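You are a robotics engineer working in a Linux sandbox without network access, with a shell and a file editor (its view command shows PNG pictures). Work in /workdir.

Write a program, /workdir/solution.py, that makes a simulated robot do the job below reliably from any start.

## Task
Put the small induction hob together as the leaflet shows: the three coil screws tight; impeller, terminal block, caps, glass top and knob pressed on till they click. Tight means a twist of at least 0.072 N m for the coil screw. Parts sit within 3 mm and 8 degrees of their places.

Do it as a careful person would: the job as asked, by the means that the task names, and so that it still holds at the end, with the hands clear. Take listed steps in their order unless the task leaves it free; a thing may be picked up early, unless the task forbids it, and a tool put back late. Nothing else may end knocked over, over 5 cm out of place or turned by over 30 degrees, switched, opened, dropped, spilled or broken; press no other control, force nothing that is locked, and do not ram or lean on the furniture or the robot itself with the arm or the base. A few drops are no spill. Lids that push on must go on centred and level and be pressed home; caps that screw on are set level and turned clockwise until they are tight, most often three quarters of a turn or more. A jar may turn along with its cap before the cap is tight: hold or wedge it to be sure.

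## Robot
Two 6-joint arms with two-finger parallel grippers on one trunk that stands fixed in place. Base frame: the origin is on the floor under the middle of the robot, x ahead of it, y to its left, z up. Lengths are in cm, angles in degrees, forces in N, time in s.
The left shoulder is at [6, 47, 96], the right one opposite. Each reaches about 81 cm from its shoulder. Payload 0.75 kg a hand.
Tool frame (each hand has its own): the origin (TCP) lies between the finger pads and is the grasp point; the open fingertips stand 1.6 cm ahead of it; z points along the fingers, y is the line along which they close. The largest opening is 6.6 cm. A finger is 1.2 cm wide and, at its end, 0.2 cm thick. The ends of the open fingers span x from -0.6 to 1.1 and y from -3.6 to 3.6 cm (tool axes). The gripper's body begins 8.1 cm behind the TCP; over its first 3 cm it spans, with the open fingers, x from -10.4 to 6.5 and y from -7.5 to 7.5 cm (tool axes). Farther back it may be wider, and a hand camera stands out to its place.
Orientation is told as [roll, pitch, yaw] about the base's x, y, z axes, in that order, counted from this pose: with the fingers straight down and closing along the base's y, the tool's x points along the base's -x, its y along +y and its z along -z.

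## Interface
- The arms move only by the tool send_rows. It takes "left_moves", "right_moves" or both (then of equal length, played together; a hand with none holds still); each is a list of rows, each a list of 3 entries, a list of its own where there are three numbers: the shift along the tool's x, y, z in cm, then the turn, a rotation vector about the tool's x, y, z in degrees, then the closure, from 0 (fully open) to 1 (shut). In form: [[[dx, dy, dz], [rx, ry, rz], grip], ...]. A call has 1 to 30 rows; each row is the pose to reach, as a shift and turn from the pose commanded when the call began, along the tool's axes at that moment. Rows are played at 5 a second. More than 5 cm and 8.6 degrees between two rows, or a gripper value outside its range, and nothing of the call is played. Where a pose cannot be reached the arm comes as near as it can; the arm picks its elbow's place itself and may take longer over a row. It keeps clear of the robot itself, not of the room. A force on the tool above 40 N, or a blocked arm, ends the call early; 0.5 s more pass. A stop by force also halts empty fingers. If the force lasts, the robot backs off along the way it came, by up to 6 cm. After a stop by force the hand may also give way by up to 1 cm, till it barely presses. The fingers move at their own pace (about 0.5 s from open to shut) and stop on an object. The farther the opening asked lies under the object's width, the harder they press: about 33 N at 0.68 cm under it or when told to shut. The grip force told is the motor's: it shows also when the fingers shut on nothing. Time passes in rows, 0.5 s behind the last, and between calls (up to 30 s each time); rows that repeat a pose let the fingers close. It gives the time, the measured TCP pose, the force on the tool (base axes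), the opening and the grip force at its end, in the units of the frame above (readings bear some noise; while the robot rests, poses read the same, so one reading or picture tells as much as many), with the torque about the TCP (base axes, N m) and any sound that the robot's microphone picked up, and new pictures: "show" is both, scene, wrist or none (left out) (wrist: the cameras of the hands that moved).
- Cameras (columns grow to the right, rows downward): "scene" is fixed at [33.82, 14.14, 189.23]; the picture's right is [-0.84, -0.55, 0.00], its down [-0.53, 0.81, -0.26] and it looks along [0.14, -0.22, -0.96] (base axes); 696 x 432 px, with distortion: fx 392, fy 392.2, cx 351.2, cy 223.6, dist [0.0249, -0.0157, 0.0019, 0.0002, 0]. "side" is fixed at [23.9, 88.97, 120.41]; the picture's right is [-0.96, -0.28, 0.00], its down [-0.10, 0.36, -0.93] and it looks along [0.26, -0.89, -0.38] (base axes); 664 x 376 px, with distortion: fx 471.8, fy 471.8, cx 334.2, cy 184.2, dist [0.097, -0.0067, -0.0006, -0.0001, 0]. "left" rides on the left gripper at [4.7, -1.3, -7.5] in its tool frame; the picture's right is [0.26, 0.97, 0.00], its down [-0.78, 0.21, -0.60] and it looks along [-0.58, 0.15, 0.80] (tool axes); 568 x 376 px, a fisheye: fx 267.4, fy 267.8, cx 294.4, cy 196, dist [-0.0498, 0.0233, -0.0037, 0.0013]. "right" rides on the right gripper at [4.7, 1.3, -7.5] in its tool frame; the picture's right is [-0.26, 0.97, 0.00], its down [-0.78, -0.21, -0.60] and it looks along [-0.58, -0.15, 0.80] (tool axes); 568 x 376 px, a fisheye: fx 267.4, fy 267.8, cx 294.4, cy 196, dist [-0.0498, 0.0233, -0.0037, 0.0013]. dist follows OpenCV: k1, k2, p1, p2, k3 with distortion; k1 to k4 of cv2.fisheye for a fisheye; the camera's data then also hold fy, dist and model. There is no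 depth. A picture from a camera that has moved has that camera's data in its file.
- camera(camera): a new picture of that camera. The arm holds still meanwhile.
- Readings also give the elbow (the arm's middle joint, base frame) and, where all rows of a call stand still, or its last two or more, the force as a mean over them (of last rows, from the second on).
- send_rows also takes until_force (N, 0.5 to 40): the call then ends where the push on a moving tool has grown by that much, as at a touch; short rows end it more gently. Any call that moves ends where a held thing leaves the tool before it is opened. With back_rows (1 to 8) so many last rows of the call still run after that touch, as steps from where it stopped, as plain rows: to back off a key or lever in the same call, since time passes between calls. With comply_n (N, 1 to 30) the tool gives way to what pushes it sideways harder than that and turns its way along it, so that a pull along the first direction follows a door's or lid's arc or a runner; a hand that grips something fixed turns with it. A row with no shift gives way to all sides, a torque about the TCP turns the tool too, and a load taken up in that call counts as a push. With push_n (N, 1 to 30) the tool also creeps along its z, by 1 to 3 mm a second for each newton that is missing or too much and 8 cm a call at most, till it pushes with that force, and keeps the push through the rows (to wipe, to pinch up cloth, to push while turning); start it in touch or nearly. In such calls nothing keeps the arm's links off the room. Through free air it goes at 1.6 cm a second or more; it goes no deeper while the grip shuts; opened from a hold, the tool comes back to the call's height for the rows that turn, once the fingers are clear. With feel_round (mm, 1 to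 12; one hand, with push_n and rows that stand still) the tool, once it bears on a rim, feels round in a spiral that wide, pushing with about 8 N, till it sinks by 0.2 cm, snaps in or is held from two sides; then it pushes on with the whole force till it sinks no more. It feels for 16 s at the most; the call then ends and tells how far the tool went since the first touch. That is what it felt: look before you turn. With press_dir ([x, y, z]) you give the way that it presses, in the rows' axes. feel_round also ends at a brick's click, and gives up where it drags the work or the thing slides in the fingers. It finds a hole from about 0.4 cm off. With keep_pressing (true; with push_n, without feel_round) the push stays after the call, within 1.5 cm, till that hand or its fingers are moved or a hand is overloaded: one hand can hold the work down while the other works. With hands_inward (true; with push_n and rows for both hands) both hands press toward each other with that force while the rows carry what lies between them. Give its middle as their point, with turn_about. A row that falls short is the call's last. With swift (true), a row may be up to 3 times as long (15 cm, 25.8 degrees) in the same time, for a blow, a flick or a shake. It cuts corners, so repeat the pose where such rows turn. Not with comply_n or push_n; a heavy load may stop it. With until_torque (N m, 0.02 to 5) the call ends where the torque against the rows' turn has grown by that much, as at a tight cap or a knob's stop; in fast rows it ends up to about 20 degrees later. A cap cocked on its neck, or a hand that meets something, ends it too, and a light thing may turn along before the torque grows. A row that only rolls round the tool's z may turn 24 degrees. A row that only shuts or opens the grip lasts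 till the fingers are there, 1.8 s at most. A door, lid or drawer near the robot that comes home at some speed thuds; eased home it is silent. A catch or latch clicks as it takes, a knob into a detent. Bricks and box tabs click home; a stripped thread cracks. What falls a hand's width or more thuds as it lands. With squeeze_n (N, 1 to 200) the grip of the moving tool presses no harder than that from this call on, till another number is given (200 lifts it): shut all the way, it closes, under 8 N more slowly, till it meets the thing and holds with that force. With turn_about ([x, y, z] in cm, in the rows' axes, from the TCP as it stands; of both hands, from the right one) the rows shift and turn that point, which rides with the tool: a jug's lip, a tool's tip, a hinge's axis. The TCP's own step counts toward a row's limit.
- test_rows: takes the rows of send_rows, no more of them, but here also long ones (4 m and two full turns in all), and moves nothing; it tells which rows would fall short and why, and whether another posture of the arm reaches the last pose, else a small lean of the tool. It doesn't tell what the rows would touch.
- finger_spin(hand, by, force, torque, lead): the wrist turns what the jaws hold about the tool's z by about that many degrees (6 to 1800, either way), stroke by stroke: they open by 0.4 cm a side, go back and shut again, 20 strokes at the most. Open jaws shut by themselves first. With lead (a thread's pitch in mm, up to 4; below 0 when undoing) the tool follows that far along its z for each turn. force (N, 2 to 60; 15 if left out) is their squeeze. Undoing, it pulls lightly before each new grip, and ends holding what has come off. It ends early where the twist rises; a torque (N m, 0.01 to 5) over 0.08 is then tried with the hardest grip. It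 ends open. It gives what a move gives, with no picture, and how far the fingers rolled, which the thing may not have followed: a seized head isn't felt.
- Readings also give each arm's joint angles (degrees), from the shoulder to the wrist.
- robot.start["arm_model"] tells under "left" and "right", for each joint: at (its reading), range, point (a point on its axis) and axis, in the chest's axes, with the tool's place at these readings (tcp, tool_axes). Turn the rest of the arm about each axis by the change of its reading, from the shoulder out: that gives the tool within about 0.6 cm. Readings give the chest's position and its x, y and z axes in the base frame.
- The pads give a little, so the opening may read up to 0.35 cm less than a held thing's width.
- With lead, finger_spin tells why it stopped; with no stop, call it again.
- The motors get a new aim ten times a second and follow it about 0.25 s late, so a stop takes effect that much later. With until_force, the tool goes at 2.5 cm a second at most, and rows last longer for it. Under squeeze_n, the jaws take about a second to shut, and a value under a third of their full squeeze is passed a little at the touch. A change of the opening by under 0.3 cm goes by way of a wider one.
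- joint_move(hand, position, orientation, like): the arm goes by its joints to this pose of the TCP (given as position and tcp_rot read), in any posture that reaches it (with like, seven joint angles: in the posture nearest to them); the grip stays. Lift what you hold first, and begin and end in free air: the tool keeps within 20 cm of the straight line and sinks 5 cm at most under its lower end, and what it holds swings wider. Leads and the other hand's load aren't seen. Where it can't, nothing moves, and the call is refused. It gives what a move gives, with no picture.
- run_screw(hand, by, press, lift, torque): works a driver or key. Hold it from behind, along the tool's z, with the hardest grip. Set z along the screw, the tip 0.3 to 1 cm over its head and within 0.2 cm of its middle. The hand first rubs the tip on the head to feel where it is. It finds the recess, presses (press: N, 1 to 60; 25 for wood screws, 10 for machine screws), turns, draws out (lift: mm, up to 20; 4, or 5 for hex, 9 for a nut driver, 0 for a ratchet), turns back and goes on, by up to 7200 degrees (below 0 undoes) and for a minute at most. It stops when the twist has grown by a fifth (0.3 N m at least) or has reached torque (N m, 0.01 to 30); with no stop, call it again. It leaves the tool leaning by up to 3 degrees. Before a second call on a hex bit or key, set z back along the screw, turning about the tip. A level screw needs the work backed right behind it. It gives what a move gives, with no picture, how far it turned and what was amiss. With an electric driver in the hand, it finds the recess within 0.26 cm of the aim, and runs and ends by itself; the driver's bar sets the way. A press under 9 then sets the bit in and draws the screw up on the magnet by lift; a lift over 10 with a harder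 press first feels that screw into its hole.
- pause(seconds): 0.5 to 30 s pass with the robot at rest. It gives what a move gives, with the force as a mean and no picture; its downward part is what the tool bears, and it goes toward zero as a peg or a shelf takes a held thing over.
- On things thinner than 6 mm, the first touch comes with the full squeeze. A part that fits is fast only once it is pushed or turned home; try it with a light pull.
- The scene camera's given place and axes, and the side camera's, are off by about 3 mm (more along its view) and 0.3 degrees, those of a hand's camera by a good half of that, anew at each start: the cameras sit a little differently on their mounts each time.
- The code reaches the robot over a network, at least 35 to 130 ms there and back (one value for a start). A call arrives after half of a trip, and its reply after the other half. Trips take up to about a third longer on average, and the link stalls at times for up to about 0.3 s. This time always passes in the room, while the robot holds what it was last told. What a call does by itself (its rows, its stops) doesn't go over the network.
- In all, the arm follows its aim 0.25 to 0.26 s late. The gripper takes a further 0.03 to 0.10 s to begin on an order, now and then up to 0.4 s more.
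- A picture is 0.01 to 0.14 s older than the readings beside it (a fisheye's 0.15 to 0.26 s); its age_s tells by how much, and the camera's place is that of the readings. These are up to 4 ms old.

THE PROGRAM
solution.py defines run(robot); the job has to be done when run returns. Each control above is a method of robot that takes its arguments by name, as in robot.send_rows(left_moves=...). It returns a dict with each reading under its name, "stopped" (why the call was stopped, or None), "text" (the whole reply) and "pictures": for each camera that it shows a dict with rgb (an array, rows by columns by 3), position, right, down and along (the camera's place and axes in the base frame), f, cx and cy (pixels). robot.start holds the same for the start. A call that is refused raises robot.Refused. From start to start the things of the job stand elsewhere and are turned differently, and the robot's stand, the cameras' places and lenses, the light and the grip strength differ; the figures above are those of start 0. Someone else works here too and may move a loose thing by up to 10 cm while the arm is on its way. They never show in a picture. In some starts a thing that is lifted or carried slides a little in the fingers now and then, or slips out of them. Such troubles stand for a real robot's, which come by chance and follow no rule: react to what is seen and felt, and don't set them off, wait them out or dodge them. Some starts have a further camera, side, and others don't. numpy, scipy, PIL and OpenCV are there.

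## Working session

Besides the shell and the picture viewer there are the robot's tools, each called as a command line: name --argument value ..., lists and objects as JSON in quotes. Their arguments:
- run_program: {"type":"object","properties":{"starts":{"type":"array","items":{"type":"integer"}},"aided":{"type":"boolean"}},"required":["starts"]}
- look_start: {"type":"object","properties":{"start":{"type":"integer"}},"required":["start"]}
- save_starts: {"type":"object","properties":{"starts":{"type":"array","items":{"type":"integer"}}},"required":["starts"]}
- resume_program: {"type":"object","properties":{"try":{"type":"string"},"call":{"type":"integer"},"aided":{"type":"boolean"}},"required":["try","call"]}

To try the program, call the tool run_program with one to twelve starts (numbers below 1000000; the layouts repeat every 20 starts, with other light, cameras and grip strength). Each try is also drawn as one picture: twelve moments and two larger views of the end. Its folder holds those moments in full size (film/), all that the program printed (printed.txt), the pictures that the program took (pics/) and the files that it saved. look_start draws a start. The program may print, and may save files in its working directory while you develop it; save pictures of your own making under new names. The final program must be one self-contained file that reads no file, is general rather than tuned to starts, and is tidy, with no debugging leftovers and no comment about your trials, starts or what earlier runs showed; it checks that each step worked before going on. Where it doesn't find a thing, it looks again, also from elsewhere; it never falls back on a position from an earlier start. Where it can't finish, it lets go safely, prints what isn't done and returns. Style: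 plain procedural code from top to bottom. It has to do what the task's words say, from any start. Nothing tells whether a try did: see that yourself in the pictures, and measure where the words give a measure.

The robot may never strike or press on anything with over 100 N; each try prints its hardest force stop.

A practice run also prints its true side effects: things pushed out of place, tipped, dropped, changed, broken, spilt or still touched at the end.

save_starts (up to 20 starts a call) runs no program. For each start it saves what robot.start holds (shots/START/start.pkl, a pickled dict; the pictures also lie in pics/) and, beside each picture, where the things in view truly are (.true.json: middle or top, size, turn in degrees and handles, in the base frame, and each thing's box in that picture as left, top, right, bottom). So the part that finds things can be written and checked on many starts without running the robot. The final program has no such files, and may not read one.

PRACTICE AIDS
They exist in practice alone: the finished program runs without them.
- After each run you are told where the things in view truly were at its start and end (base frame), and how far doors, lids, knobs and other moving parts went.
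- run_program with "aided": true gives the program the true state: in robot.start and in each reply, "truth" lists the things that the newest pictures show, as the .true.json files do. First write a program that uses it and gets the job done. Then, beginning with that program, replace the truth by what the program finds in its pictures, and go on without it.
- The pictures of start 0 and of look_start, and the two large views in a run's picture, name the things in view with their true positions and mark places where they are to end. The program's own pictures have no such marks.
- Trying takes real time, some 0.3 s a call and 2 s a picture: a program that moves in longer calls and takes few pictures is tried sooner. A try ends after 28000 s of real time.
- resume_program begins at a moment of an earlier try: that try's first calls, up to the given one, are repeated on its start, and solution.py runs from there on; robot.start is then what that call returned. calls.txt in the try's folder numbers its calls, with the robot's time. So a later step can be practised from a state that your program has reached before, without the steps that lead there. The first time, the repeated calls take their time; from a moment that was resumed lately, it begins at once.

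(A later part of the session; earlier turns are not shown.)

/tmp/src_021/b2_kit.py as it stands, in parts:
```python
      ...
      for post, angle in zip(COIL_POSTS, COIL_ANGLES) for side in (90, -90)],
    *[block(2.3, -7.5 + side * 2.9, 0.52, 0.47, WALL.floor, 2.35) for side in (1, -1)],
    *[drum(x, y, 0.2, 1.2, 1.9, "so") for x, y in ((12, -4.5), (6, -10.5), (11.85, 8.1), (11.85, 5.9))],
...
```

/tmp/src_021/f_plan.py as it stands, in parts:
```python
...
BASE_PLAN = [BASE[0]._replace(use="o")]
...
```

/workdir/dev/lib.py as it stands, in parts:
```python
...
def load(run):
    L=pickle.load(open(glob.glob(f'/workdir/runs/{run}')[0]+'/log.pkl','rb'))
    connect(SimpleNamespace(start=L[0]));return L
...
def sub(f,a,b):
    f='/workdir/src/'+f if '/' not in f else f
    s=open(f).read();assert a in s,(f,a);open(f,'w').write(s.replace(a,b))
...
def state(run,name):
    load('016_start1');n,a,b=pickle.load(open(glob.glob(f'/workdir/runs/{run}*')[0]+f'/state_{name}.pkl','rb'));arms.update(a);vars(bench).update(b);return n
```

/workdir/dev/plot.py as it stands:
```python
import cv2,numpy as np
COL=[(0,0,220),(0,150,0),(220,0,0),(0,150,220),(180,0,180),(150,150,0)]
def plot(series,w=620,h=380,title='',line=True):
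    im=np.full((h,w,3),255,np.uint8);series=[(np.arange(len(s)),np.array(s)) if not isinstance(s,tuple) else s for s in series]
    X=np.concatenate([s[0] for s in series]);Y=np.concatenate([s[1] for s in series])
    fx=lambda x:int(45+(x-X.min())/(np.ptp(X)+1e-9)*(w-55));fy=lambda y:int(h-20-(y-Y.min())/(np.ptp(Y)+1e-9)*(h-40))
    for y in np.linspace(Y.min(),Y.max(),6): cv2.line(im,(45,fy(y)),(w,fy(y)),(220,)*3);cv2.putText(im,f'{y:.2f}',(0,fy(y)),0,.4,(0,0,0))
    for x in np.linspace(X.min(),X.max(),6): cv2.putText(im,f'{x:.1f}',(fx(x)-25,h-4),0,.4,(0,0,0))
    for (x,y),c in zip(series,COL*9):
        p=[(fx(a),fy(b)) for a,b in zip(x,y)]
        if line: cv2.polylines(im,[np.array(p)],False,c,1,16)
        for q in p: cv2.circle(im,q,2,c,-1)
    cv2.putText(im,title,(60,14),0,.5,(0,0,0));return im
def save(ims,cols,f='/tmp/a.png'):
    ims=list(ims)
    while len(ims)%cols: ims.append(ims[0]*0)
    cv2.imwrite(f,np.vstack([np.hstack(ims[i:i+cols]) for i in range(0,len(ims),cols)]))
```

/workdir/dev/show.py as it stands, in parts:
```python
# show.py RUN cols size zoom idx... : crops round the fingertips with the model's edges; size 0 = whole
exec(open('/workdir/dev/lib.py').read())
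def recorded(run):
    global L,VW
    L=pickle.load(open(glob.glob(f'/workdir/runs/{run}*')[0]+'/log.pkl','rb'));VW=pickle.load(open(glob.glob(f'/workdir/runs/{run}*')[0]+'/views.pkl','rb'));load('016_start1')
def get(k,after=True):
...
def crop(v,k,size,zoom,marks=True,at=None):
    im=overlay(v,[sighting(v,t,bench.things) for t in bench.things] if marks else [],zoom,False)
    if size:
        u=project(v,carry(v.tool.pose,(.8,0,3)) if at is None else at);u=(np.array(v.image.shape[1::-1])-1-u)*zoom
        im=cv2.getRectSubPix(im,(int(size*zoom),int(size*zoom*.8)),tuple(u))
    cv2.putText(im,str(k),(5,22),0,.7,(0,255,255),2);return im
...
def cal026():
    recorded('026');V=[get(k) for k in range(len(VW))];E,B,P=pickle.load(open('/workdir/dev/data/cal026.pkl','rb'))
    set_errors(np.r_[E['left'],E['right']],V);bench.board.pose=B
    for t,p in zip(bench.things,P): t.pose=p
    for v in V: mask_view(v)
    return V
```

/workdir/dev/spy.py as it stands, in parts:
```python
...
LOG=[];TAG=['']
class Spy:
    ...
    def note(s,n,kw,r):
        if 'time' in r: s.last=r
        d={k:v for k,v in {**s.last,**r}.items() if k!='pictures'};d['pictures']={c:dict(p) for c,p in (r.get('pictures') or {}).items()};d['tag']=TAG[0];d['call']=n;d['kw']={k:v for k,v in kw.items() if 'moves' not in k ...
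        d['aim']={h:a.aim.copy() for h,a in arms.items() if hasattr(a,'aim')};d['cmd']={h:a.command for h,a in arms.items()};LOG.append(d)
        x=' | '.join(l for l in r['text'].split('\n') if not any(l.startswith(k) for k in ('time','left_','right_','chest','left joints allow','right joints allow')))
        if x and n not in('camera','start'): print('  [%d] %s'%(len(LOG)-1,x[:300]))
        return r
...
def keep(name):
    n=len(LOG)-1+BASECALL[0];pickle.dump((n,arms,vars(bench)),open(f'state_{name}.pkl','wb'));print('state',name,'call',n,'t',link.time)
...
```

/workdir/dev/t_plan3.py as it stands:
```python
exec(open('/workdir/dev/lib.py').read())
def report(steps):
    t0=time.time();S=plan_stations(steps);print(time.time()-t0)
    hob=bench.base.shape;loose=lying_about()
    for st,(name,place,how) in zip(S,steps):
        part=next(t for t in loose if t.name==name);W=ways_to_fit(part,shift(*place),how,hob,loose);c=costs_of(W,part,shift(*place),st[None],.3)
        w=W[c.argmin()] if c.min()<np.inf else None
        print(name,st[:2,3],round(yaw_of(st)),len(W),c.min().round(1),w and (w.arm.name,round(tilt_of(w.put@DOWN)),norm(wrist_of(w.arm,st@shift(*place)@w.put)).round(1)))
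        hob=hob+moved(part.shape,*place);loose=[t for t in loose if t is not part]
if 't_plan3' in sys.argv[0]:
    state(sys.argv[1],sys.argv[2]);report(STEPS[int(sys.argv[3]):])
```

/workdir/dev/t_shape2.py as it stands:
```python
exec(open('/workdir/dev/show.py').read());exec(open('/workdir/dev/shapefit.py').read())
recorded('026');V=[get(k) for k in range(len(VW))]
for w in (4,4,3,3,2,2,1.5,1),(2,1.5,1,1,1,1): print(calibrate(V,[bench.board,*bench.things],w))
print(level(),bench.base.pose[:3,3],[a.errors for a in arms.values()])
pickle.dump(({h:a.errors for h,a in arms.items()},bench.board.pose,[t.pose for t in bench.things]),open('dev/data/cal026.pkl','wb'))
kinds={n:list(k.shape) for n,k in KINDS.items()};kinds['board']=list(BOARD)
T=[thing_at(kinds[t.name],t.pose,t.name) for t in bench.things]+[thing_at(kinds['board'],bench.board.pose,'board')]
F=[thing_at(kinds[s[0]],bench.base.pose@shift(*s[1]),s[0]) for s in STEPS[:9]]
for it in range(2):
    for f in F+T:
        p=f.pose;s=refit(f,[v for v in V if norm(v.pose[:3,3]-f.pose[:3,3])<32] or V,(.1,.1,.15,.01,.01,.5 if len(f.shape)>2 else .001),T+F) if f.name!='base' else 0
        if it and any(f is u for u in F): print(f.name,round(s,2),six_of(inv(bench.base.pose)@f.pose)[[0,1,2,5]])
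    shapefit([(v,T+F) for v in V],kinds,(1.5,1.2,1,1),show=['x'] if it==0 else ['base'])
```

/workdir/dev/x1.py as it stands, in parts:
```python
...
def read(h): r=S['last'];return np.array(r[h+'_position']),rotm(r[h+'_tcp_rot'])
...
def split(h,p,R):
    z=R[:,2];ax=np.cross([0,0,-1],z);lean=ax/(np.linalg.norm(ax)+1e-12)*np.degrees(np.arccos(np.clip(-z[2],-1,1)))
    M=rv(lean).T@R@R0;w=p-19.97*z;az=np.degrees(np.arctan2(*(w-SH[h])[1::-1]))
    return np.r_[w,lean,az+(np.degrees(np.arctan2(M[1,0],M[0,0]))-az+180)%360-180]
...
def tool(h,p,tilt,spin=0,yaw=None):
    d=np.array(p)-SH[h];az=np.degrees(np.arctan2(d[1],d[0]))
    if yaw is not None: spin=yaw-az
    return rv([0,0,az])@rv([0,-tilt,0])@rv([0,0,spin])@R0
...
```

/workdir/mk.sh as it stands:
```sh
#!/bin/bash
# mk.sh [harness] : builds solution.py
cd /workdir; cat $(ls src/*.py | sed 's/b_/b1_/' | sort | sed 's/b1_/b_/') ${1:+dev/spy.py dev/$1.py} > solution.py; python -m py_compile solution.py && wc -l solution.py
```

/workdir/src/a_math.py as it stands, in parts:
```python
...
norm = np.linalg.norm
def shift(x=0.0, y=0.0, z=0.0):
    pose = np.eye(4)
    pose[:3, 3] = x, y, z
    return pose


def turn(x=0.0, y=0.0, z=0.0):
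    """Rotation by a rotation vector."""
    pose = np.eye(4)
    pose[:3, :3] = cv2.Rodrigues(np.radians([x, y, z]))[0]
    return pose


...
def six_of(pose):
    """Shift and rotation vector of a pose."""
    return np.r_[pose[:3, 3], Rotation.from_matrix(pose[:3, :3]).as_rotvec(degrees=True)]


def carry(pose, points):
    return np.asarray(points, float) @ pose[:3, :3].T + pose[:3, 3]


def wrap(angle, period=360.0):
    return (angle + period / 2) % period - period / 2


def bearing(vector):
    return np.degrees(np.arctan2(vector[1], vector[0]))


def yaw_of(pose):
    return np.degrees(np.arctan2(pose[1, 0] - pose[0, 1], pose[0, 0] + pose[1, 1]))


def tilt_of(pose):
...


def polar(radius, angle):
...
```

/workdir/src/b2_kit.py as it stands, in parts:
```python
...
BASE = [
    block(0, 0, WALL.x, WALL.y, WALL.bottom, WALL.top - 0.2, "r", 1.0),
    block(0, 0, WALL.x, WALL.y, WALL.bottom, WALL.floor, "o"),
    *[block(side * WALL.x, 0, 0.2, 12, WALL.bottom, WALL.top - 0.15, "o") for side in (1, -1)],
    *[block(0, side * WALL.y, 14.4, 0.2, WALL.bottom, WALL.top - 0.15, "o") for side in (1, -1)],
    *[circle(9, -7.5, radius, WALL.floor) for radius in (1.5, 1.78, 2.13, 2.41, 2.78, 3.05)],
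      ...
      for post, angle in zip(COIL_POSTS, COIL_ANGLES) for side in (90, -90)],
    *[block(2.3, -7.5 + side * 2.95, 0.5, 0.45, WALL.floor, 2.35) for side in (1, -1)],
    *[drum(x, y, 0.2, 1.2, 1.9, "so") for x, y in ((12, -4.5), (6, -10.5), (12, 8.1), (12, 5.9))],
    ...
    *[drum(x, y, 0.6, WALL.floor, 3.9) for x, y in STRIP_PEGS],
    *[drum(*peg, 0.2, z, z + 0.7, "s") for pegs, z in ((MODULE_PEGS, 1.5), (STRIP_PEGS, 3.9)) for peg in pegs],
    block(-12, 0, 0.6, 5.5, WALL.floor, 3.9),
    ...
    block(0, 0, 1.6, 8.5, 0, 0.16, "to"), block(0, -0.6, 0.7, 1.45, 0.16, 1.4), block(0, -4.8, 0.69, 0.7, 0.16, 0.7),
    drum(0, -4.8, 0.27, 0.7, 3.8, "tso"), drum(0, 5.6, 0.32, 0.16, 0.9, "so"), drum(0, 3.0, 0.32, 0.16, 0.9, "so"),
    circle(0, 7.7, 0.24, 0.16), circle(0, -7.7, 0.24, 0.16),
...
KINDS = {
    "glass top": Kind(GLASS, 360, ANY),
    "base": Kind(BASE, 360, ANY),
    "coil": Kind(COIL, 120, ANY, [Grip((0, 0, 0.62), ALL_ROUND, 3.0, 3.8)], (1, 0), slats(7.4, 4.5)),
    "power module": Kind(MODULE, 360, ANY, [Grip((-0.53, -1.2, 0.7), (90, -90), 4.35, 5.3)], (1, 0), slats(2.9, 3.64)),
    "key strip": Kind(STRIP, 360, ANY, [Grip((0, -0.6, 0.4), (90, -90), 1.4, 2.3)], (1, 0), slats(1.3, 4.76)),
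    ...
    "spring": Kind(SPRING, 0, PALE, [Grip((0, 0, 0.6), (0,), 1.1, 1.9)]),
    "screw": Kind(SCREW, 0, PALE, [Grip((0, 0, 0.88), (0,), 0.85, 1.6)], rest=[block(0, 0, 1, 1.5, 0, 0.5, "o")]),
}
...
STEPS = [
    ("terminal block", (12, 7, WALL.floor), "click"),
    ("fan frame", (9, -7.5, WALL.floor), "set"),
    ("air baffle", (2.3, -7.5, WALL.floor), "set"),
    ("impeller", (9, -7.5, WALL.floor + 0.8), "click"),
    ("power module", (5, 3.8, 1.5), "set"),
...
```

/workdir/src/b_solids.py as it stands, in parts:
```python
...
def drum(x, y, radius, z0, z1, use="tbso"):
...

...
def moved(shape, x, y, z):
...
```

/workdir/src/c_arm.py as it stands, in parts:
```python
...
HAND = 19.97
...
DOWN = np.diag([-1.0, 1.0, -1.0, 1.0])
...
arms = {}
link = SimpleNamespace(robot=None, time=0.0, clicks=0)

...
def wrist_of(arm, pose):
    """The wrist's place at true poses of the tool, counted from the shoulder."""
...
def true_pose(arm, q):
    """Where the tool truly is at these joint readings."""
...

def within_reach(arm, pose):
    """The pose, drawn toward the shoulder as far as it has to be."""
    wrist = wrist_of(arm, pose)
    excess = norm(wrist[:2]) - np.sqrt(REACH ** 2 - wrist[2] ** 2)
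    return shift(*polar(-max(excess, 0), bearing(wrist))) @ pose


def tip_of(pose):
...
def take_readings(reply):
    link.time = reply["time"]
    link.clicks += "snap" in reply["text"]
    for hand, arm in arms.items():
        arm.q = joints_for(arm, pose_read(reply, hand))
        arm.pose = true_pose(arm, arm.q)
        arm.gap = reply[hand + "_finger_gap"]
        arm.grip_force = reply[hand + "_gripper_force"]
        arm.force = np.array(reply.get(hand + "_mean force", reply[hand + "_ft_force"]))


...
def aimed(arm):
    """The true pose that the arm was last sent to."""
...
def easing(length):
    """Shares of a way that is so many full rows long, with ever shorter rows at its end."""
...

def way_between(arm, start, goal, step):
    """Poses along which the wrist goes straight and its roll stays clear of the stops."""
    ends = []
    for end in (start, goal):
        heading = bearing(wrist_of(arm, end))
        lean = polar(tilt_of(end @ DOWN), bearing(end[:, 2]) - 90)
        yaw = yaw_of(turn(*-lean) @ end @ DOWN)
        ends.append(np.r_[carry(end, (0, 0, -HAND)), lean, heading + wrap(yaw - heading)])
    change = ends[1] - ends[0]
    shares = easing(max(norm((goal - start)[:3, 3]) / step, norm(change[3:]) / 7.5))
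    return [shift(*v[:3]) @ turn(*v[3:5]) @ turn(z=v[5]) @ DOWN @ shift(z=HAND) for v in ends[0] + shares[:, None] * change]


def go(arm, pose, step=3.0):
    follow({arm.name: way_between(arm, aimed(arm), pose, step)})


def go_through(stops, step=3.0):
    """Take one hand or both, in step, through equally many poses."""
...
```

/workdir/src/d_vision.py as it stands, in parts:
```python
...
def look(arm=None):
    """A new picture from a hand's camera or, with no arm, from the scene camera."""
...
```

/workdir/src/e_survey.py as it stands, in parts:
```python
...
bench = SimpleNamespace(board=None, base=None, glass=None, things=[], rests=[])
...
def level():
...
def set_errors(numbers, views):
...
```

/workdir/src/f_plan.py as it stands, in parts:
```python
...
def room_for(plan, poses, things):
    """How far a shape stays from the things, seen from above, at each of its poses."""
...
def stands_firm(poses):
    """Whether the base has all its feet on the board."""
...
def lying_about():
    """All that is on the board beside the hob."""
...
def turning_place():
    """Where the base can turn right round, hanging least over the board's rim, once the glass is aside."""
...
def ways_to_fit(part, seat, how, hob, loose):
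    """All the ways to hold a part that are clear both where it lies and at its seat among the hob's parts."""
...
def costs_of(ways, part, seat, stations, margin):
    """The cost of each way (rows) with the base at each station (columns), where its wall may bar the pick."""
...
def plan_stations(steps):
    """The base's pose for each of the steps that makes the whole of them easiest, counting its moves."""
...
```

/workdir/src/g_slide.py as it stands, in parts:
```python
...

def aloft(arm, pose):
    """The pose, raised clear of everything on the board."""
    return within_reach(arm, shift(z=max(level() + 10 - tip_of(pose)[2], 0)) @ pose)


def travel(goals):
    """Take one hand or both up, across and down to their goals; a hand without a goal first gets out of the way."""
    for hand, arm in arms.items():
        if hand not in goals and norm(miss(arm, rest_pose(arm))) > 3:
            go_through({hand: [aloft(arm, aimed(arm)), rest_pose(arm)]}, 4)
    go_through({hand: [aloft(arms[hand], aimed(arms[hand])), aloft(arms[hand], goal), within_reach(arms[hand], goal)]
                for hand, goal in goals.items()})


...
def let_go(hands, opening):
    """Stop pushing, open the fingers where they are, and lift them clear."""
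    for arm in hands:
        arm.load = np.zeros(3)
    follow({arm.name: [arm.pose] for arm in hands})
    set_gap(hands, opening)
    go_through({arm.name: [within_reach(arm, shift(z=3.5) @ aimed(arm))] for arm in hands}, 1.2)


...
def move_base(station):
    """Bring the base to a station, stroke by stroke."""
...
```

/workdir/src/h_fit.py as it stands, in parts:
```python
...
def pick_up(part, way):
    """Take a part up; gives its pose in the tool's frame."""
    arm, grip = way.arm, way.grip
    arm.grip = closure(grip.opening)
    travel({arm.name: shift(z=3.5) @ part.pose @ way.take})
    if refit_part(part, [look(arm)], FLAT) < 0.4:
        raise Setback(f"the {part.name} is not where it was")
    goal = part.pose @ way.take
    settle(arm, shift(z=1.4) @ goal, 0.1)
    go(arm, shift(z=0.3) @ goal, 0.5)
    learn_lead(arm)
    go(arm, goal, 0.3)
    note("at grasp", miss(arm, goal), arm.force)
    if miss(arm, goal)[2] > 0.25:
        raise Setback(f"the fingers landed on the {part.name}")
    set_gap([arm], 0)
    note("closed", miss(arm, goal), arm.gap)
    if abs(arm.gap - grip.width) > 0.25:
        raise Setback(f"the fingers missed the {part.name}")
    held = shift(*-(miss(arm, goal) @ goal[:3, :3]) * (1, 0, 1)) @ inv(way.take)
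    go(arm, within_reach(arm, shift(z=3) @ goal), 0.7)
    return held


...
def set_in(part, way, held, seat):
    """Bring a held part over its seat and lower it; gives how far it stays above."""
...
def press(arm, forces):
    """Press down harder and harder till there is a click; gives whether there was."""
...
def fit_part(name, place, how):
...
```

View /tmp/a.png

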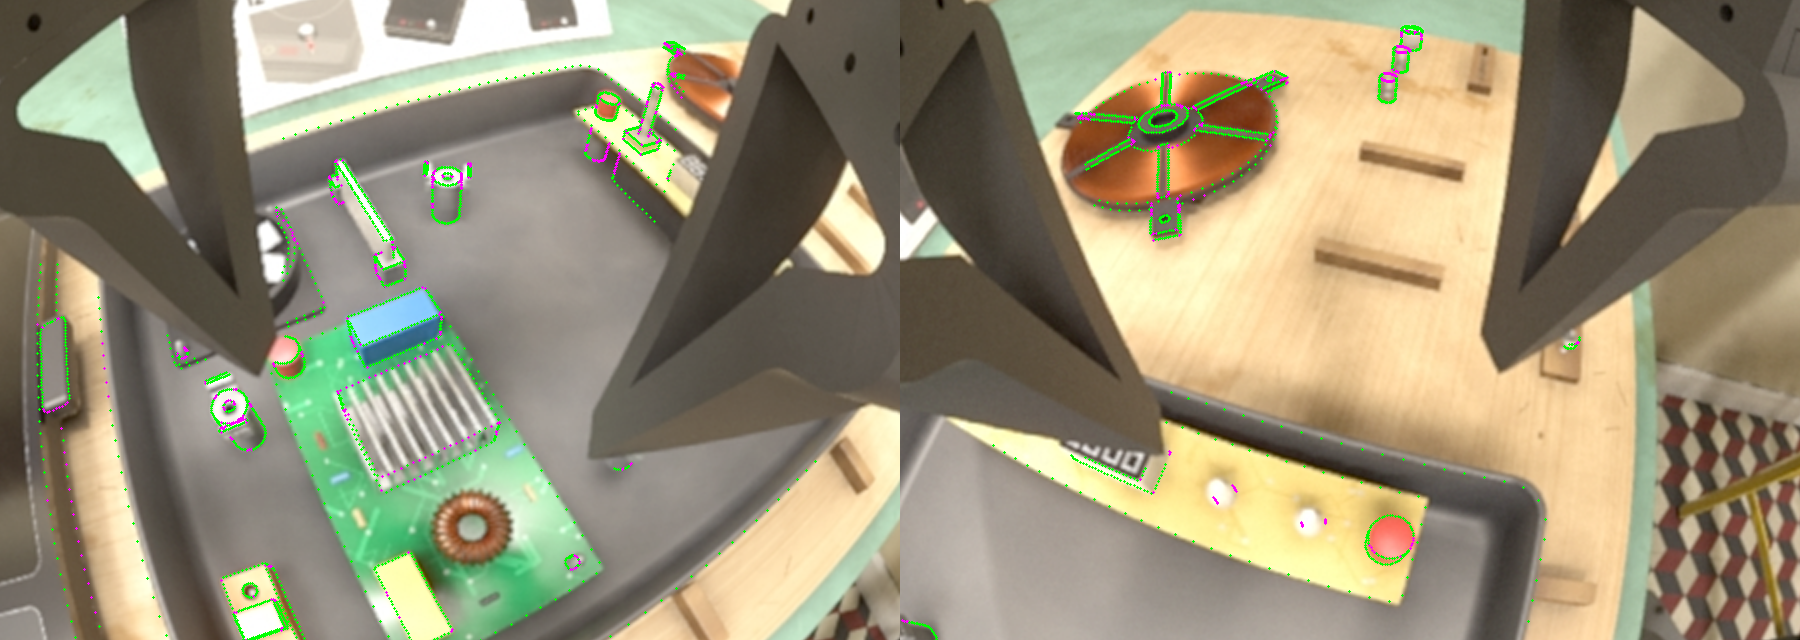

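```bash
cd /workdir && cat > /tmp/ed.py <<'E'
exec(open('/workdir/dev/lib.py').read())
sub('b2_kit.py','WALL.top - 0.2, "r"','WALL.top - 0.28, "r"');sub('b2_kit.py','WALL.top - 0.15, "o"','WALL.top - 0.25, "o"')
sub('b2_kit.py','drum(*peg, 0.2, z,','drum(*peg, 0.23, z,');sub('b2_kit.py','side * 2.95,','side * 2.9,')
sub('b2_kit.py','0.32, 0.16, 0.9, "so"','0.37, 0.16, 0.6, "so"')
E
python /tmp/ed.py; sed -i '/^kinds=/,$d' dev/t_shape2.py; python dev/t_shape2.py; cat > dev/x5.py <<'E'
RESUME='/workdir/runs/023_start18/state_at9.pkl'
def main():
    E,B,P=pickle.load(open('/workdir/dev/data/cal026.pkl','rb'));set_errors(np.r_[E['left'],E['right']],[]);bench.board.pose=B
    for t,p in zip(bench.things,P): t.pose=p;t.shape=KINDS[t.name].shape
    bench.base.shape=BASE+sum([moved(KINDS[s[0]].shape,*s[1]) for s in STEPS[:9]],[])
    S=plan_stations(STEPS[9:])
    for i in range(9,13):
        move_base(S[i-9]);keep(f'at{i}');fit_part(*STEPS[i])
    keep('end')
E
./mk.sh x5
```

```text
0.7691366580750111
0.7722318739292392
75.31470081378482 [53.79  5.32 75.31] [array([ 0.49, -0.02,  0.09, -1.03,  2.36, -1.53,  0.39, -0.08,  0.06, -0.07,  0.07, -0.07, -0.05,  0.06, -0.19]), array([ 0.2 , -0.17,  0.34, -0.74, -0.91, -3.13, -0.44, -0.04, -0.06, -0.04,  0.09,  0.19, -0.14, -0.1 ,  0.09])]
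1547 solution.py
```

resume_program --try "023_start18" --call 472 --aided true

```text
start 18: the program ran to its end; ended at 894 s after 118 calls; force stops 0; side effects: none; picture: runs/027_start18/film.png
truly, at the start (base frame, cm): cooling fan frame middle [69.8, -41.5, 76.0], turned -90.0 degrees; green power module middle [49.8, -23.5, 77.1], turned -90.0 degrees; key and display strip middle [39.8, -1.5, 78.1], turned -90.0 degrees; touch key spring middle [52.8, -34.5, 76.0], turned -90.0 degrees; touch key spring middle [52.8, -39.0, 76.0], turned -90.0 degrees; air baffle middle [46.8, -41.5, 76.3], turned -90.0 degrees; induction coil middle [65.4, -25.5, 76.8], turned -90.0 degrees; sensor holder middle [52.8, -43.5, 75.9], turned -90.0 degrees; heat sensor middle [40.8, -32.5, 76.0], turned -90.0 degrees; fan impeller middle [60.3, -41.5, 75.9], turned -90.0 degrees; red retaining cap middle [39.8, 15.0, 75.8], turned -90.0 degrees; red retaining cap middle [39.8, 19.4, 75.8], turned -90.0 degrees; red retaining cap middle [39.8, 23.8, 75.8], turned -90.0 degrees; red retaining cap middle [39.8, 28.2, 75.8], turned -90.0 degrees; mains terminal block middle [46.8, -34.0, 76.0], turned -90.0 degrees; coil screw middle [40.8, -17.5, 75.8], turned -90.0 degrees
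truly, at the end (base frame, cm): cooling fan frame middle [61.4, 7.6, 77.2], turned 0.0 degrees; green power module middle [50.1, 3.5, 77.6], turned 0.0 degrees; key and display strip middle [53.9, -13.6, 81.1], turned 0.0 degrees; air baffle middle [61.4, 0.8, 77.5], turned 0.0 degrees; induction coil middle [53.9, 1.9, 79.4], turned 0.0 degrees; sensor holder middle [52.8, -43.5, 75.9], turned -90.0 degrees; heat sensor middle [40.8, -32.5, 76.0], turned -90.0 degrees; fan impeller middle [61.4, 7.6, 77.9], turned 135.0 degrees; red retaining cap middle [61.7, -13.2, 80.3], turned -30.0 degrees; red retaining cap middle [44.4, 0.6, 77.5], turned -46.0 degrees; red retaining cap middle [55.8, 6.3, 77.5], turned -90.0 degrees; red retaining cap middle [46.3, -13.4, 80.3], turned -8.0 degrees; mains terminal block middle [46.8, 10.4, 77.3], turned 1.0 degrees; coil screw middle [40.8, -17.5, 75.8], turned -90.0 degrees; glass hob top middle [59.0, 36.4, 76.5], turned -89.0 degrees; power knob middle [40.8, -39.0, 76.0], turned -90.0 degrees
state at9 call 484 t 738.0
  [37] heard: snap
state at10 call 513 t 779.8
state at11 call 539 t 819.7
state at12 call 563 t 855.0
  [99] heard: pop, pop
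state end call 590 t 894.3
```

```bash
cd /workdir; grep -v slide runs/027_start18/notes.txt
```

```text
726 v1 confirm base 0.73 [-0.02  0.06 -0.06 -0.08  0.06 -0.13]
738 v1 ---- cap left 14
747 v2 refit cap 0.94 [-0.12 -0.03 -0.   -0.   -0.    0.  ]
752 v2 at grasp [-0.    0.04  0.01] [-2.8  3.3  1.6]
753 v2 closed [ 0.07 -0.18  0.13] 1.1
760 v3 in hand 0.62 [-0.29  0.02 -0.05 -0.01  0.08  0.  ]
760 v3 confirm base 0.73 [ 0.1  -0.09  0.06 -0.05  0.13  0.32]
762 v4 in hand 0.78 [-0.01  0.   -0.    0.    0.06  0.  ]
762 v4 confirm base 0.73 [-0.    0.    0.08 -0.15  0.16  0.  ]
768 v4 down 1.0 [-0.1   0.03  0.85] [-0.7  1.1  2.5]
769 v4 down 0.7 [-0.09  0.04  0.6 ] [0.5 0.  3.3]
771 v4 down 0.4 [-0.06 -0.01  0.51] [ 1.  -0.1  3.5]
772 v4 down 0.15 [-0.02 -0.02  0.29] [ 1.1 -2.1  2.5]
774 v4 down -0.1 [-0.01 -0.02  0.06] [-0.9  1.   4. ]
775 v5 press 5 [44.43  0.42 77.39] [-3.   3.9 10.8] 1
775 v5 seated [ 0.05 -0.06 -0.07]
780 v6 confirm base 0.74 [ 0.03  0.01  0.09 -0.05  0.16  0.01]
780 v6 refit cap 0.85 [-0.02 -0.    0.06 -0.46 -0.42  0.  ]
780 v6 ---- spring right 0
789 v7 refit spring 0.78 [-0.1  -0.24 -0.    0.   -0.   -0.  ]
794 v7 at grasp [-0.03 -0.01 -0.11] [ 0.6 -0.1  1.7]
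796 v7 closed [-0.06 -0.03 -0.22] 1.1
802 v8 in hand 0.82 [ 0.    0.    0.   -0.01 -0.08 -0.  ]
802 v8 confirm base 0.87 [ 0.06  0.09  0.02 -0.    0.01  0.15]
805 v9 in hand 0.79 [ 0.   -0.   -0.   -0.01 -0.06  0.  ]
805 v9 confirm base 0.8 [ 0.03  0.05  0.01 -0.03 -0.01  0.19]
808 v9 down 1.0 [-0.13 -0.02  0.93] [-2.8 -2.3  1.9]
810 v9 down 0.7 [-0.01  0.01  0.73] [0.7 1.2 2. ]
811 v9 down 0.4 [-0.03 -0.11  0.27] [-4.  -3.6  1.1]
812 v9 down 0.15 [ 0.06 -0.04  0.16] [-0.3 -1.3  1.1]
814 v9 down -0.1 [ 0.11 -0.    0.13] [1.6 0.8 8.7]
815 v10 press 3 [ 48.23 -13.63  79.87] [-4.3 -2.5  9.7] 0
815 v10 seated [ 0.12 -0.    0.11]
820 v11 confirm base 0.78 [-0.02  0.02  0.02 -0.    0.01  0.01]
820 v11 refit spring 0.68 [ 0.   -0.04  0.27  0.8   0.67 -0.  ]
820 v11 ---- spring right 8
825 v12 refit spring 0.78 [-0.08 -0.21 -0.    0.    0.   -0.  ]
830 v12 at grasp [ 0.05 -0.01  0.  ] [ 1.4 -0.7  1.6]
831 v12 closed [ 0.02  0.02 -0.04] 1.1
838 v13 in hand 0.75 [ 0.01  0.    0.   -0.01 -0.1   0.  ]
838 v13 confirm base 0.78 [-0.04 -0.08 -0.04 -0.04  0.06 -0.32]
841 v14 in hand 0.73 [-0.    0.    0.   -0.01 -0.13  0.  ]
841 v14 confirm base 0.75 [ 0.   -0.   -0.06 -0.06  0.07 -0.06]
843 v14 down 1.0 [0.02 0.03 1.04] [1.7 0.3 2.1]
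845 v14 down 0.7 [0.01 0.02 0.75] [1.3 1.  2.9]
846 v14 down 0.4 [0.02 0.04 0.4 ] [ 0.4 -0.8  1. ]
847 v14 down 0.15 [0.02 0.04 0.13] [-0.1 -0.1  4.4]
849 v14 down -0.1 [0.05 0.06 0.13] [1. 0. 7.]
850 v15 press 3 [ 50.95 -13.43  80.09] [-2.5 -2.1  9.2] 0
850 v15 seated [0.05 0.06 0.12]
855 v16 confirm base 0.79 [ 0.02 -0.03 -0.01 -0.    0.04  0.06]
855 v16 refit spring 0.73 [ 0.01 -0.01  0.04 -0.59 -0.77  0.  ]
855 v16 ---- coil right 35
860 v17 refit coil 0.77 [-0.04 -0.05 -0.05  0.   -0.    0.07]
865 v17 at grasp [0.11 0.07 0.03] [-7.8 -5.2  2.8]
866 v17 closed [0.28 0.13 0.05] 2.93
874 v18 in hand 0.72 [-0.15  0.    0.26 -0.49 10.42  0.46]
874 v18 confirm base 0.84 [ 0.04  0.01 -0.07 -0.01  0.03 -0.2 ]
877 v19 in hand 0.72 [-0.01 -0.03  0.05  0.27 -2.37  0.02]
877 v19 confirm base 0.86 [ 0.03 -0.01 -0.07 -0.06  0.07  0.11]
883 v19 down 1.0 [0.03 0.05 1.05] [-2.6 -1.9 -0.6]
884 v19 down 0.7 [0.01 0.1  0.75] [ 1.2 -0.1 -0.7]
885 v19 down 0.4 [-0.02  0.09  0.38] [ 0.7  0.1 -0.6]
887 v19 down 0.15 [0.01 0.09 0.3 ] [-1.3  0.1  1.5]
888 v19 down -0.1 [0.07 0.03 0.16] [-4.2 -5.   4.3]
890 v20 press 3 [53.76  1.03 79.93] [-4.9 -4.7  5.6] 0
890 v20 seated [ 0.05  0.02 -0.02]
894 v21 confirm base 0.77 [-0.08  0.   -0.05 -0.06 -0.04  0.  ]
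894 v21 refit coil 0.77 [-0.    0.02  0.05 -0.32 -0.25 -0.15]
```

```bash
cd /workdir && cat > dev/calls.py <<'E'
# calls.py RUN hand from to
exec(open('/workdir/dev/show.py').read())
recorded(sys.argv[1]);h=sys.argv[2];get(len(VW)-1)
for i in range(int(sys.argv[3]),min(int(sys.argv[4])+1,len(L))):
    take_readings(L[i]);a=arms[h];print(i,L[i]['time'],L[i]['call'][:5],tip_of(a.pose),round(yaw_of(a.pose@DOWN)),round(tilt_of(a.pose@DOWN)),'F',a.force,'T',L[i][h+'_wrist_torque'][2],a.gap,'miss',h in L[i]['aim'] and tip_of(a.pose)-tip_of(true_pose(a,L[i]['aim'][h])),*[l for l in L[i]['text'].split('\n') if 'heard' in l])
E
python dev/calls.py 027 right 90 103; python dev/show.py 027 3 0 1 11 16 17 18 20 21; ls runs/027_start18/film
```

```text
90 854.2 send_ [ 50.98 -13.34  83.66] 31 8 F [ 0.8  0.9 -3.1] T -0.01 1.91 miss [0.03 0.09 0.07]
91 855.0 send_ [ 51.   -13.3   83.76] 31 8 F [ 0.6   0.45 -3.51] T 0.0 1.91 miss [0.06 0.12 0.17]
92 859.6 send_ [ 64.13 -25.61  80.7 ] -30 35 F [1.1 0.4 3.3] T -0.07 3.8 miss [-0.12 -0.06 -0.05]
93 860.4 send_ [ 64.09 -25.64  80.55] -30 35 F [-1.7 -1.1  2.5] T -0.07 3.8 miss [-0.16 -0.09 -0.2 ]
94 861.9 send_ [ 64.15 -25.59  78.53] -30 35 F [ 1.  -0.5  2.5] T -0.15 3.8 miss [-0.05  0.01 -0.06]
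95 863.4 send_ [ 64.02 -25.69  77.39] -30 35 F [-5.1 -2.1  3.3] T -0.11 3.8 miss [-0.19 -0.09 -0.11]
96 864.8 send_ [ 64.32 -25.53  77.23] -30 35 F [-7.8 -5.2  2.8] T -0.04 3.8 miss [0.11 0.07 0.03]
97 866.0 send_ [ 64.49 -25.47  77.25] -30 35 F [-1.41 -0.42  0.59] T -0.16 2.93 miss [0.28 0.13 0.05]
98 868.0 send_ [ 64.11 -25.48  79.67] -30 35 F [ 3.7  2.1 -6.8] T 0.11 2.93 miss [-0.1   0.12 -0.52]
99 873.1 send_ [53.66  1.11 83.37] 61 34 F [ 0.7  0.6 -0.5] T 0.02 2.93 miss [-0.22 -0.06 -0.51] heard: pop, pop
100 873.9 send_ [53.65  1.1  83.34] 61 34 F [ 0.4  1.1 -1. ] T 0.04 2.93 miss [-0.23 -0.07 -0.54]
101 875.4 send_ [53.58  0.82 80.76] 61 44 F [ 8.3  6.7 -7.3] T 0.09 2.93 miss [-0.19 -0.19 -0.88]
102 876.4 send_ [53.74  0.83 81.18] 61 45 F [ 4.4  3.3 -7.3] T -0.01 2.93 miss [-0.02 -0.18 -0.46]
103 877.1 send_ [53.73  0.88 81.29] 61 45 F [ 4.23  3.48 -6.88] T 0.07 2.93 miss [-0.03 -0.13 -0.35]
00_715s.png
01_715s.png
02_753s.png
03_753s.png
04_793s.png
05_793s.png
06_838s.png
07_838s.png
08_883s.png
09_883s.png
10_894s.png
11_894s.png
```

View /tmp/a.png

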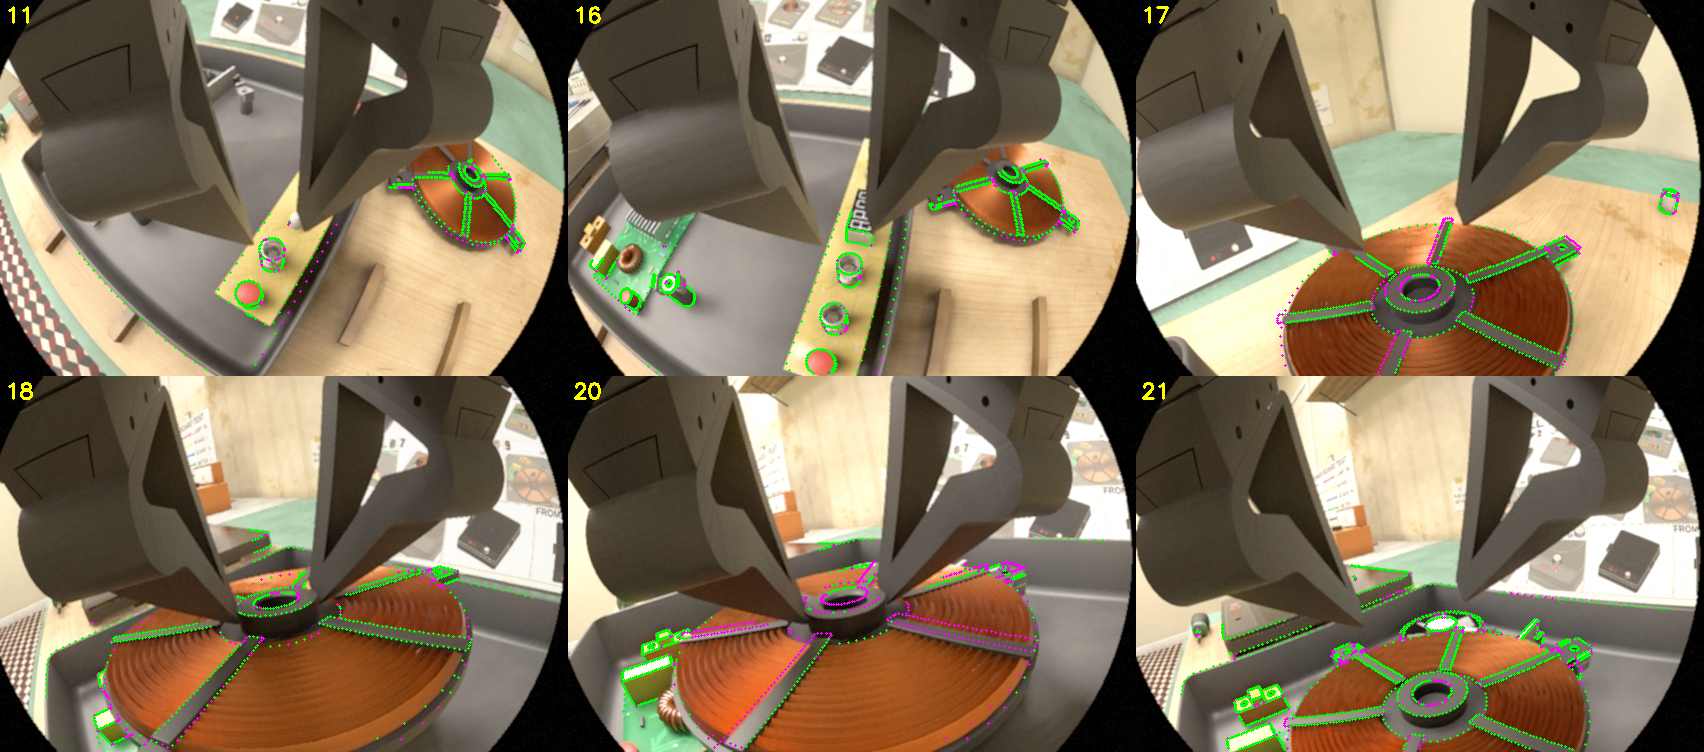

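```bash
cd /workdir && cat > /tmp/ed.py <<'E'
exec(open('/workdir/dev/lib.py').read())
s=open('src/c_arm.py').read()
a=s.index('def way_between');b=s.index('def go(arm')
s=s[:a]+'''def way_between(arm, start, goal, step):
    """Poses along which the wrist goes straight in plan, the tool climbs evenly and its roll stays clear of the stops."""
    ends = []
    for end in (start, goal):
        heading = bearing(wrist_of(arm, end))
        lean = polar(tilt_of(end @ DOWN), bearing(end[:, 2]) - 90)
        yaw = yaw_of(turn(*-lean) @ end @ DOWN)
        ends.append(np.r_[carry(end, (0, 0, -HAND))[:2], end[2, 3], lean, heading + wrap(yaw - heading)])
    change = ends[1] - ends[0]
    poses = []
    for share in easing(max(norm((goal - start)[:3, 3]) / step, norm(change[3:]) / 7.5)):
        x, y, z, *lean, yaw = ends[0] + share * change
        pose = shift(x, y) @ turn(*lean) @ turn(z=yaw) @ DOWN @ shift(z=HAND)
        poses.append(within_reach(arm, shift(z=z - pose[2, 3]) @ pose))
    return poses


'''+s[b:]
s=s.replace('''    link.clicks += "snap" in reply["text"]
''','''    link.clicks += "snap" in reply["text"]
    link.pops += " pop" in reply["text"]
''').replace('clicks=0)','clicks=0, pops=0)')
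open('src/c_arm.py','w').write(s)
sub('g_slide.py','within_reach(arm, shift(z=max(level() + 10 - tip_of(pose)[2], 0)) @ pose)','shift(z=max(level() + 11.5 - tip_of(pose)[2], 0)) @ pose')
sub('g_slide.py','def aloft(arm, pose)','def aloft(pose)');sub('g_slide.py','aloft(arm, ','aloft(');sub('g_slide.py','aloft(arms[hand], ','aloft(')
sub('g_slide.py','within_reach(arms[hand], goal)]','goal]');sub('g_slide.py','[within_reach(arm, shift(z=3.5) @ aimed(arm))]','[shift(z=3.5) @ aimed(arm)]')
sub('h_fit.py','within_reach(arm, shift(z=3) @ goal)','shift(z=3) @ goal');sub('e_survey.py','within_reach(arm, pose)','pose')
sub('b2_kit.py','(0,), 0.85, 1.6)','(0,), 0.85, 1.5)')
E
python /tmp/ed.py; python dev/t_plan3.py 027 end 13
```

```text
1.2531969547271729
screw [53.66 -1.55] 90 16 inf None
screw [54.57 -4.17] 90 16 3.1 ('right', 0, np.float64(59.3))
screw [54.57 -4.17] 90 16 inf None
sensor holder [54.57 -4.17] 90 168 3.5 ('right', 30, np.float64(56.5))
heat sensor [54.57 -4.17] 90 168 3.5 ('right', 30, np.float64(56.5))
```

```bash
cd /workdir && cat > /tmp/t6.py <<'E'
exec(open('/workdir/dev/lib.py').read())
state('027','end');print(turning_place())
for t in lying_about(): print(t.name,six_of(t.pose)[[0,1,5]],end='; ')
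S=np.array([shift(x,y,level())@turn(z=w) for x in np.arange(50,64,.5) for y in np.arange(-12,12,.5) for w in range(0,360,30)])
S=S[stands_firm(S)&(room_for(BASE_PLAN,S,lying_about())>.45)];print(len(S))
for n,p,h in STEPS[13:16]:
    d=norm((S@shift(*p))[:,:2,3]-(5.56,-47),axis=1)
    for k in np.argsort(d)[:3]: print(np.array(p),S[k][:2,3],round(yaw_of(S[k])),d[k].round(1))
    for part in [t for t in bench.things if t.name=='screw']:
        W=ways_to_fit(part,shift(*p),h,bench.base.shape,lying_about());print([costs_of(W,part,shift(*p),S,m).min().round(1) for m in(-9,.3,1.2)])
E
python /tmp/t6.py
```

```text
[59.56 -1.15 75.12]
glass top [58.81 36.41  0.68]; screwdriver [39.74 38.76  0.17]; knob [ 40.67 -38.65   0.17]; sensor holder [ 52.54 -43.25   0.17]; heat sensor [ 40.65 -32.42   0.17]; screw [ 40.58 -25.56   0.17]; screw [ 40.56 -21.56   0.17]; screw [ 40.56 -17.54   0.17]; None [ 63.95 -25.36   0.09]; None [ 49.46 -23.41   0.21]; None [39.37 -1.48  0.2 ]; None [ 46.5  -41.45   0.29]; None [ 40.51 -32.48   0.17]; None [ 40.44 -25.42   0.17]; None [ 40.49 -21.49   0.17]; None [ 40.48 -17.47   0.17]; 2386
[-1.7  -6.93  3.15] [56.5 -7. ] 0 59.3
[-1.7  -6.93  3.15] [56.5 -6.5] 0 59.6
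[-1.7  -6.93  3.15] [57. -7.] 0 59.7
[np.float64(inf), np.float64(inf), np.float64(inf)]
[np.float64(inf), np.float64(inf), np.float64(inf)]
[np.float64(inf), np.float64(inf), np.float64(inf)]
[-1.7   6.93  3.15] [54.  -4.5] 90 58.2
[-1.7   6.93  3.15] [54. -4.] 90 58.6
[-1.7   6.93  3.15] [54.5 -4.5] 90 58.6
[np.float64(2.4), np.float64(2.4), np.float64(2.4)]
[np.float64(2.4), np.float64(2.4), np.float64(2.8)]
[np.float64(2.4), np.float64(inf), np.float64(inf)]
[10.3   0.    3.15] [56.5 -7. ] 180 57.0
[10.3   0.    3.15] [56.5 -6.5] 180 57.4
[10.3   0.    3.15] [57. -7.] 180 57.4
[np.float64(1.4), np.float64(1.4), np.float64(1.4)]
[np.float64(1.4), np.float64(1.4), np.float64(1.7)]
[np.float64(1.4), np.float64(2.7), np.float64(3.9)]
```

```bash
cd /workdir && cat > dev/x5.py <<'E'
RESUME='/workdir/runs/027_start18/state_end.pkl'
def main():
    S=plan_stations(STEPS[14:15]);move_base(S[0]);keep('at14')
    name,place,how=STEPS[14]
    part, seat = next(thing for thing in lying_about() if thing.name == name), shift(*place)
    ways = ways_to_fit(part, seat, how, bench.base.shape, lying_about())
    way=min((w for w in ways if w.arm.name=='right'),key=lambda w:abs(wrap(yaw_of(bench.base.pose@w.put@DOWN)-140)))
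    a=way.arm;note('yaw',yaw_of(bench.base.pose@way.put@DOWN),norm(wrist_of(a,bench.base.pose@seat@way.put)))
    goal = set_in(part, way, pick_up(part, way), seat);press(a,(3,));bench.goal=goal;keep('in')
    for k in range(8):
        c=tip_of(aimed(a));p=shift(*c)@turn(z=-30)@shift(*-c)@aimed(a);a.load=np.array([0,0,-2.]);go(a,p)
        note('turn',tip_of(a.pose)-tip_of(goal),a.force,LOG[-1]['right_wrist_torque'],a.gap,(a.aim-a.q)[5])
        if k%2: look(a)
    let_go([a],1.5);look(a);keep('out')
E
./mk.sh x5
```

```text
1557 solution.py
```

resume_program --try "027_start18" --call 590 --aided true

```text
start 18: the program ran to its end; ended at 977 s after 55 calls; force stops 0; side effects: none; picture: runs/028_start18/film.png
truly, at the start (base frame, cm): cooling fan frame middle [69.8, -41.5, 76.0], turned -90.0 degrees; green power module middle [49.8, -23.5, 77.1], turned -90.0 degrees; key and display strip middle [39.8, -1.5, 78.1], turned -90.0 degrees; touch key spring middle [52.8, -34.5, 76.0], turned -90.0 degrees; touch key spring middle [52.8, -39.0, 76.0], turned -90.0 degrees; air baffle middle [46.8, -41.5, 76.3], turned -90.0 degrees; induction coil middle [65.4, -25.5, 76.8], turned -90.0 degrees; sensor holder middle [52.8, -43.5, 75.9], turned -90.0 degrees; heat sensor middle [40.8, -32.5, 76.0], turned -90.0 degrees; fan impeller middle [60.3, -41.5, 75.9], turned -90.0 degrees; red retaining cap middle [39.8, 15.0, 75.8], turned -90.0 degrees; red retaining cap middle [39.8, 19.4, 75.8], turned -90.0 degrees; red retaining cap middle [39.8, 23.8, 75.8], turned -90.0 degrees; red retaining cap middle [39.8, 28.2, 75.8], turned -90.0 degrees; mains terminal block middle [46.8, -34.0, 76.0], turned -90.0 degrees; coil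 screw middle [40.8, -17.5, 75.8], turned -90.0 degrees
truly, at the end (base frame, cm): cooling fan frame middle [61.9, 4.9, 77.2], turned 0.0 degrees; green power module middle [50.6, 0.8, 77.6], turned 0.0 degrees; key and display strip middle [54.5, -16.1, 81.1], turned 0.0 degrees; touch key spring middle [51.6, -16.2, 80.2], turned -77.0 degrees; air baffle middle [61.9, -1.8, 77.5], turned 0.0 degrees; induction coil middle [54.4, -0.8, 79.4], turned 1.0 degrees; sensor holder middle [52.8, -43.5, 75.9], turned -90.0 degrees; heat sensor middle [40.8, -32.5, 76.0], turned -90.0 degrees; fan impeller middle [61.9, 5.0, 77.9], turned 136.0 degrees; red retaining cap middle [62.2, -16.1, 80.1], turned -34.0 degrees; red retaining cap middle [44.9, -2.0, 77.5], turned -45.0 degrees; red retaining cap middle [56.3, 3.7, 77.5], turned -90.0 degrees; red retaining cap middle [46.8, -16.2, 80.1], turned -5.0 degrees; mains terminal block middle [47.3, 7.8, 77.3], turned 1.0 degrees; coil screw middle [47.5, -5.9, 79.3], turned 139.0 degrees; glass hob top middle [59.0, 36.4, 76.5], turned -89.0 degrees
state at14 call 600 t 912.0
state in call 629 t 953.2
state out call 645 t 976.9
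```

```bash
cd /workdir; grep -v slide runs/028_start18/notes.txt
```

```text
902 v1 confirm base 0.68 [-0.08  0.07  0.02 -0.11  0.05 -0.48]
912 v1 yaw 134.94502413460273 58.68013727404977
921 v2 refit screw 0.8 [-0.07 -0.03 -0.    0.   -0.   -0.  ]
927 v2 at grasp [-0.16 -0.03 -0.09] [-4.6 -2.9  1.8]
928 v2 closed [-0.02 -0.02 -0.06] 0.75
938 v3 in hand 0.72 [-0.03  0.   -0.   -0.    0.   -0.  ]
938 v3 confirm base 0.75 [ 0.27 -0.08 -0.02 -0.02 -0.02  0.37]
940 v4 in hand 0.7 [-0.01  0.    0.    0.   -0.01 -0.  ]
940 v4 confirm base 0.75 [ 0.01  0.   -0.03 -0.06 -0.04  0.01]
947 v4 down 1.0 [-0.1  -0.06  0.74] [4.2 3.8 1.6]
949 v4 down 0.7 [-0.06 -0.14  0.52] [ 0.  -0.5  3.1]
950 v4 down 0.4 [-0.05 -0.12  0.51] [-4.1 -4.6  6.6]
951 v4 down 0.15 [-0.04 -0.12  0.5 ] [-4.5 -4.4  9.3]
953 v5 press 3 [47.37 -5.97 79.74] [-5.2 -5.4 15.3] 0
955 v5 turn [-0.08 -0.15  0.48] [-8.7 -7.8 10.9] [-0.21, 0.12, -0.01] 0.72 0.03447370898484081
957 v5 turn [-0.1  -0.12  0.48] [-12.  -11.9  10. ] [-0.13, 0.08, 0.03] 0.72 0.27826921551182693
960 v6 turn [-0.11 -0.08  0.46] [-7.7 -7.8 11.4] [-0.25, 0.23, 0.03] 0.72 0.2539247049278579
962 v6 turn [-0.17 -0.07  0.46] [0.3 1.  0.4] [0.08, 0.04, 0.04] 0.72 -0.034596107541169374
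965 v7 turn [-0.17 -0.02  0.46] [0.  0.4 0.2] [0.08, 0.08, 0.03] 0.72 0.03122453148343851
967 v7 turn [-0.13  0.01  0.46] [ 0.4  1.5 -0.9] [0.06, 0.02, 0.06] 0.72 0.2555165298618931
970 v8 turn [-0.12  0.01  0.44] [8.  8.1 1.9] [-0.08, 0.2, 0.01] 0.72 0.16568611077889273
972 v8 turn [-0.13 -0.04  0.45] [-2.6 -2.4 -1.7] [0.03, -0.12, 0.03] 0.72 0.3215374901332666
```

```bash
cd /workdir && cat > /tmp/t7.py <<'E'
exec(open('/workdir/dev/show.py').read())
recorded('028');ims=[]
for k,m,z in ((2,0,5),(3,0,2.2),(4,1,2.2),(5,0,2),(6,0,2),(7,0,2),(9,0,2),(10,0,5)):
    v=get(k);ims.append(crop(v,k,100,4,m,carry(v.tool.pose,(.24,0,z))))
save(ims,4)
E
python /tmp/t7.py
```

```text
(no output)
```

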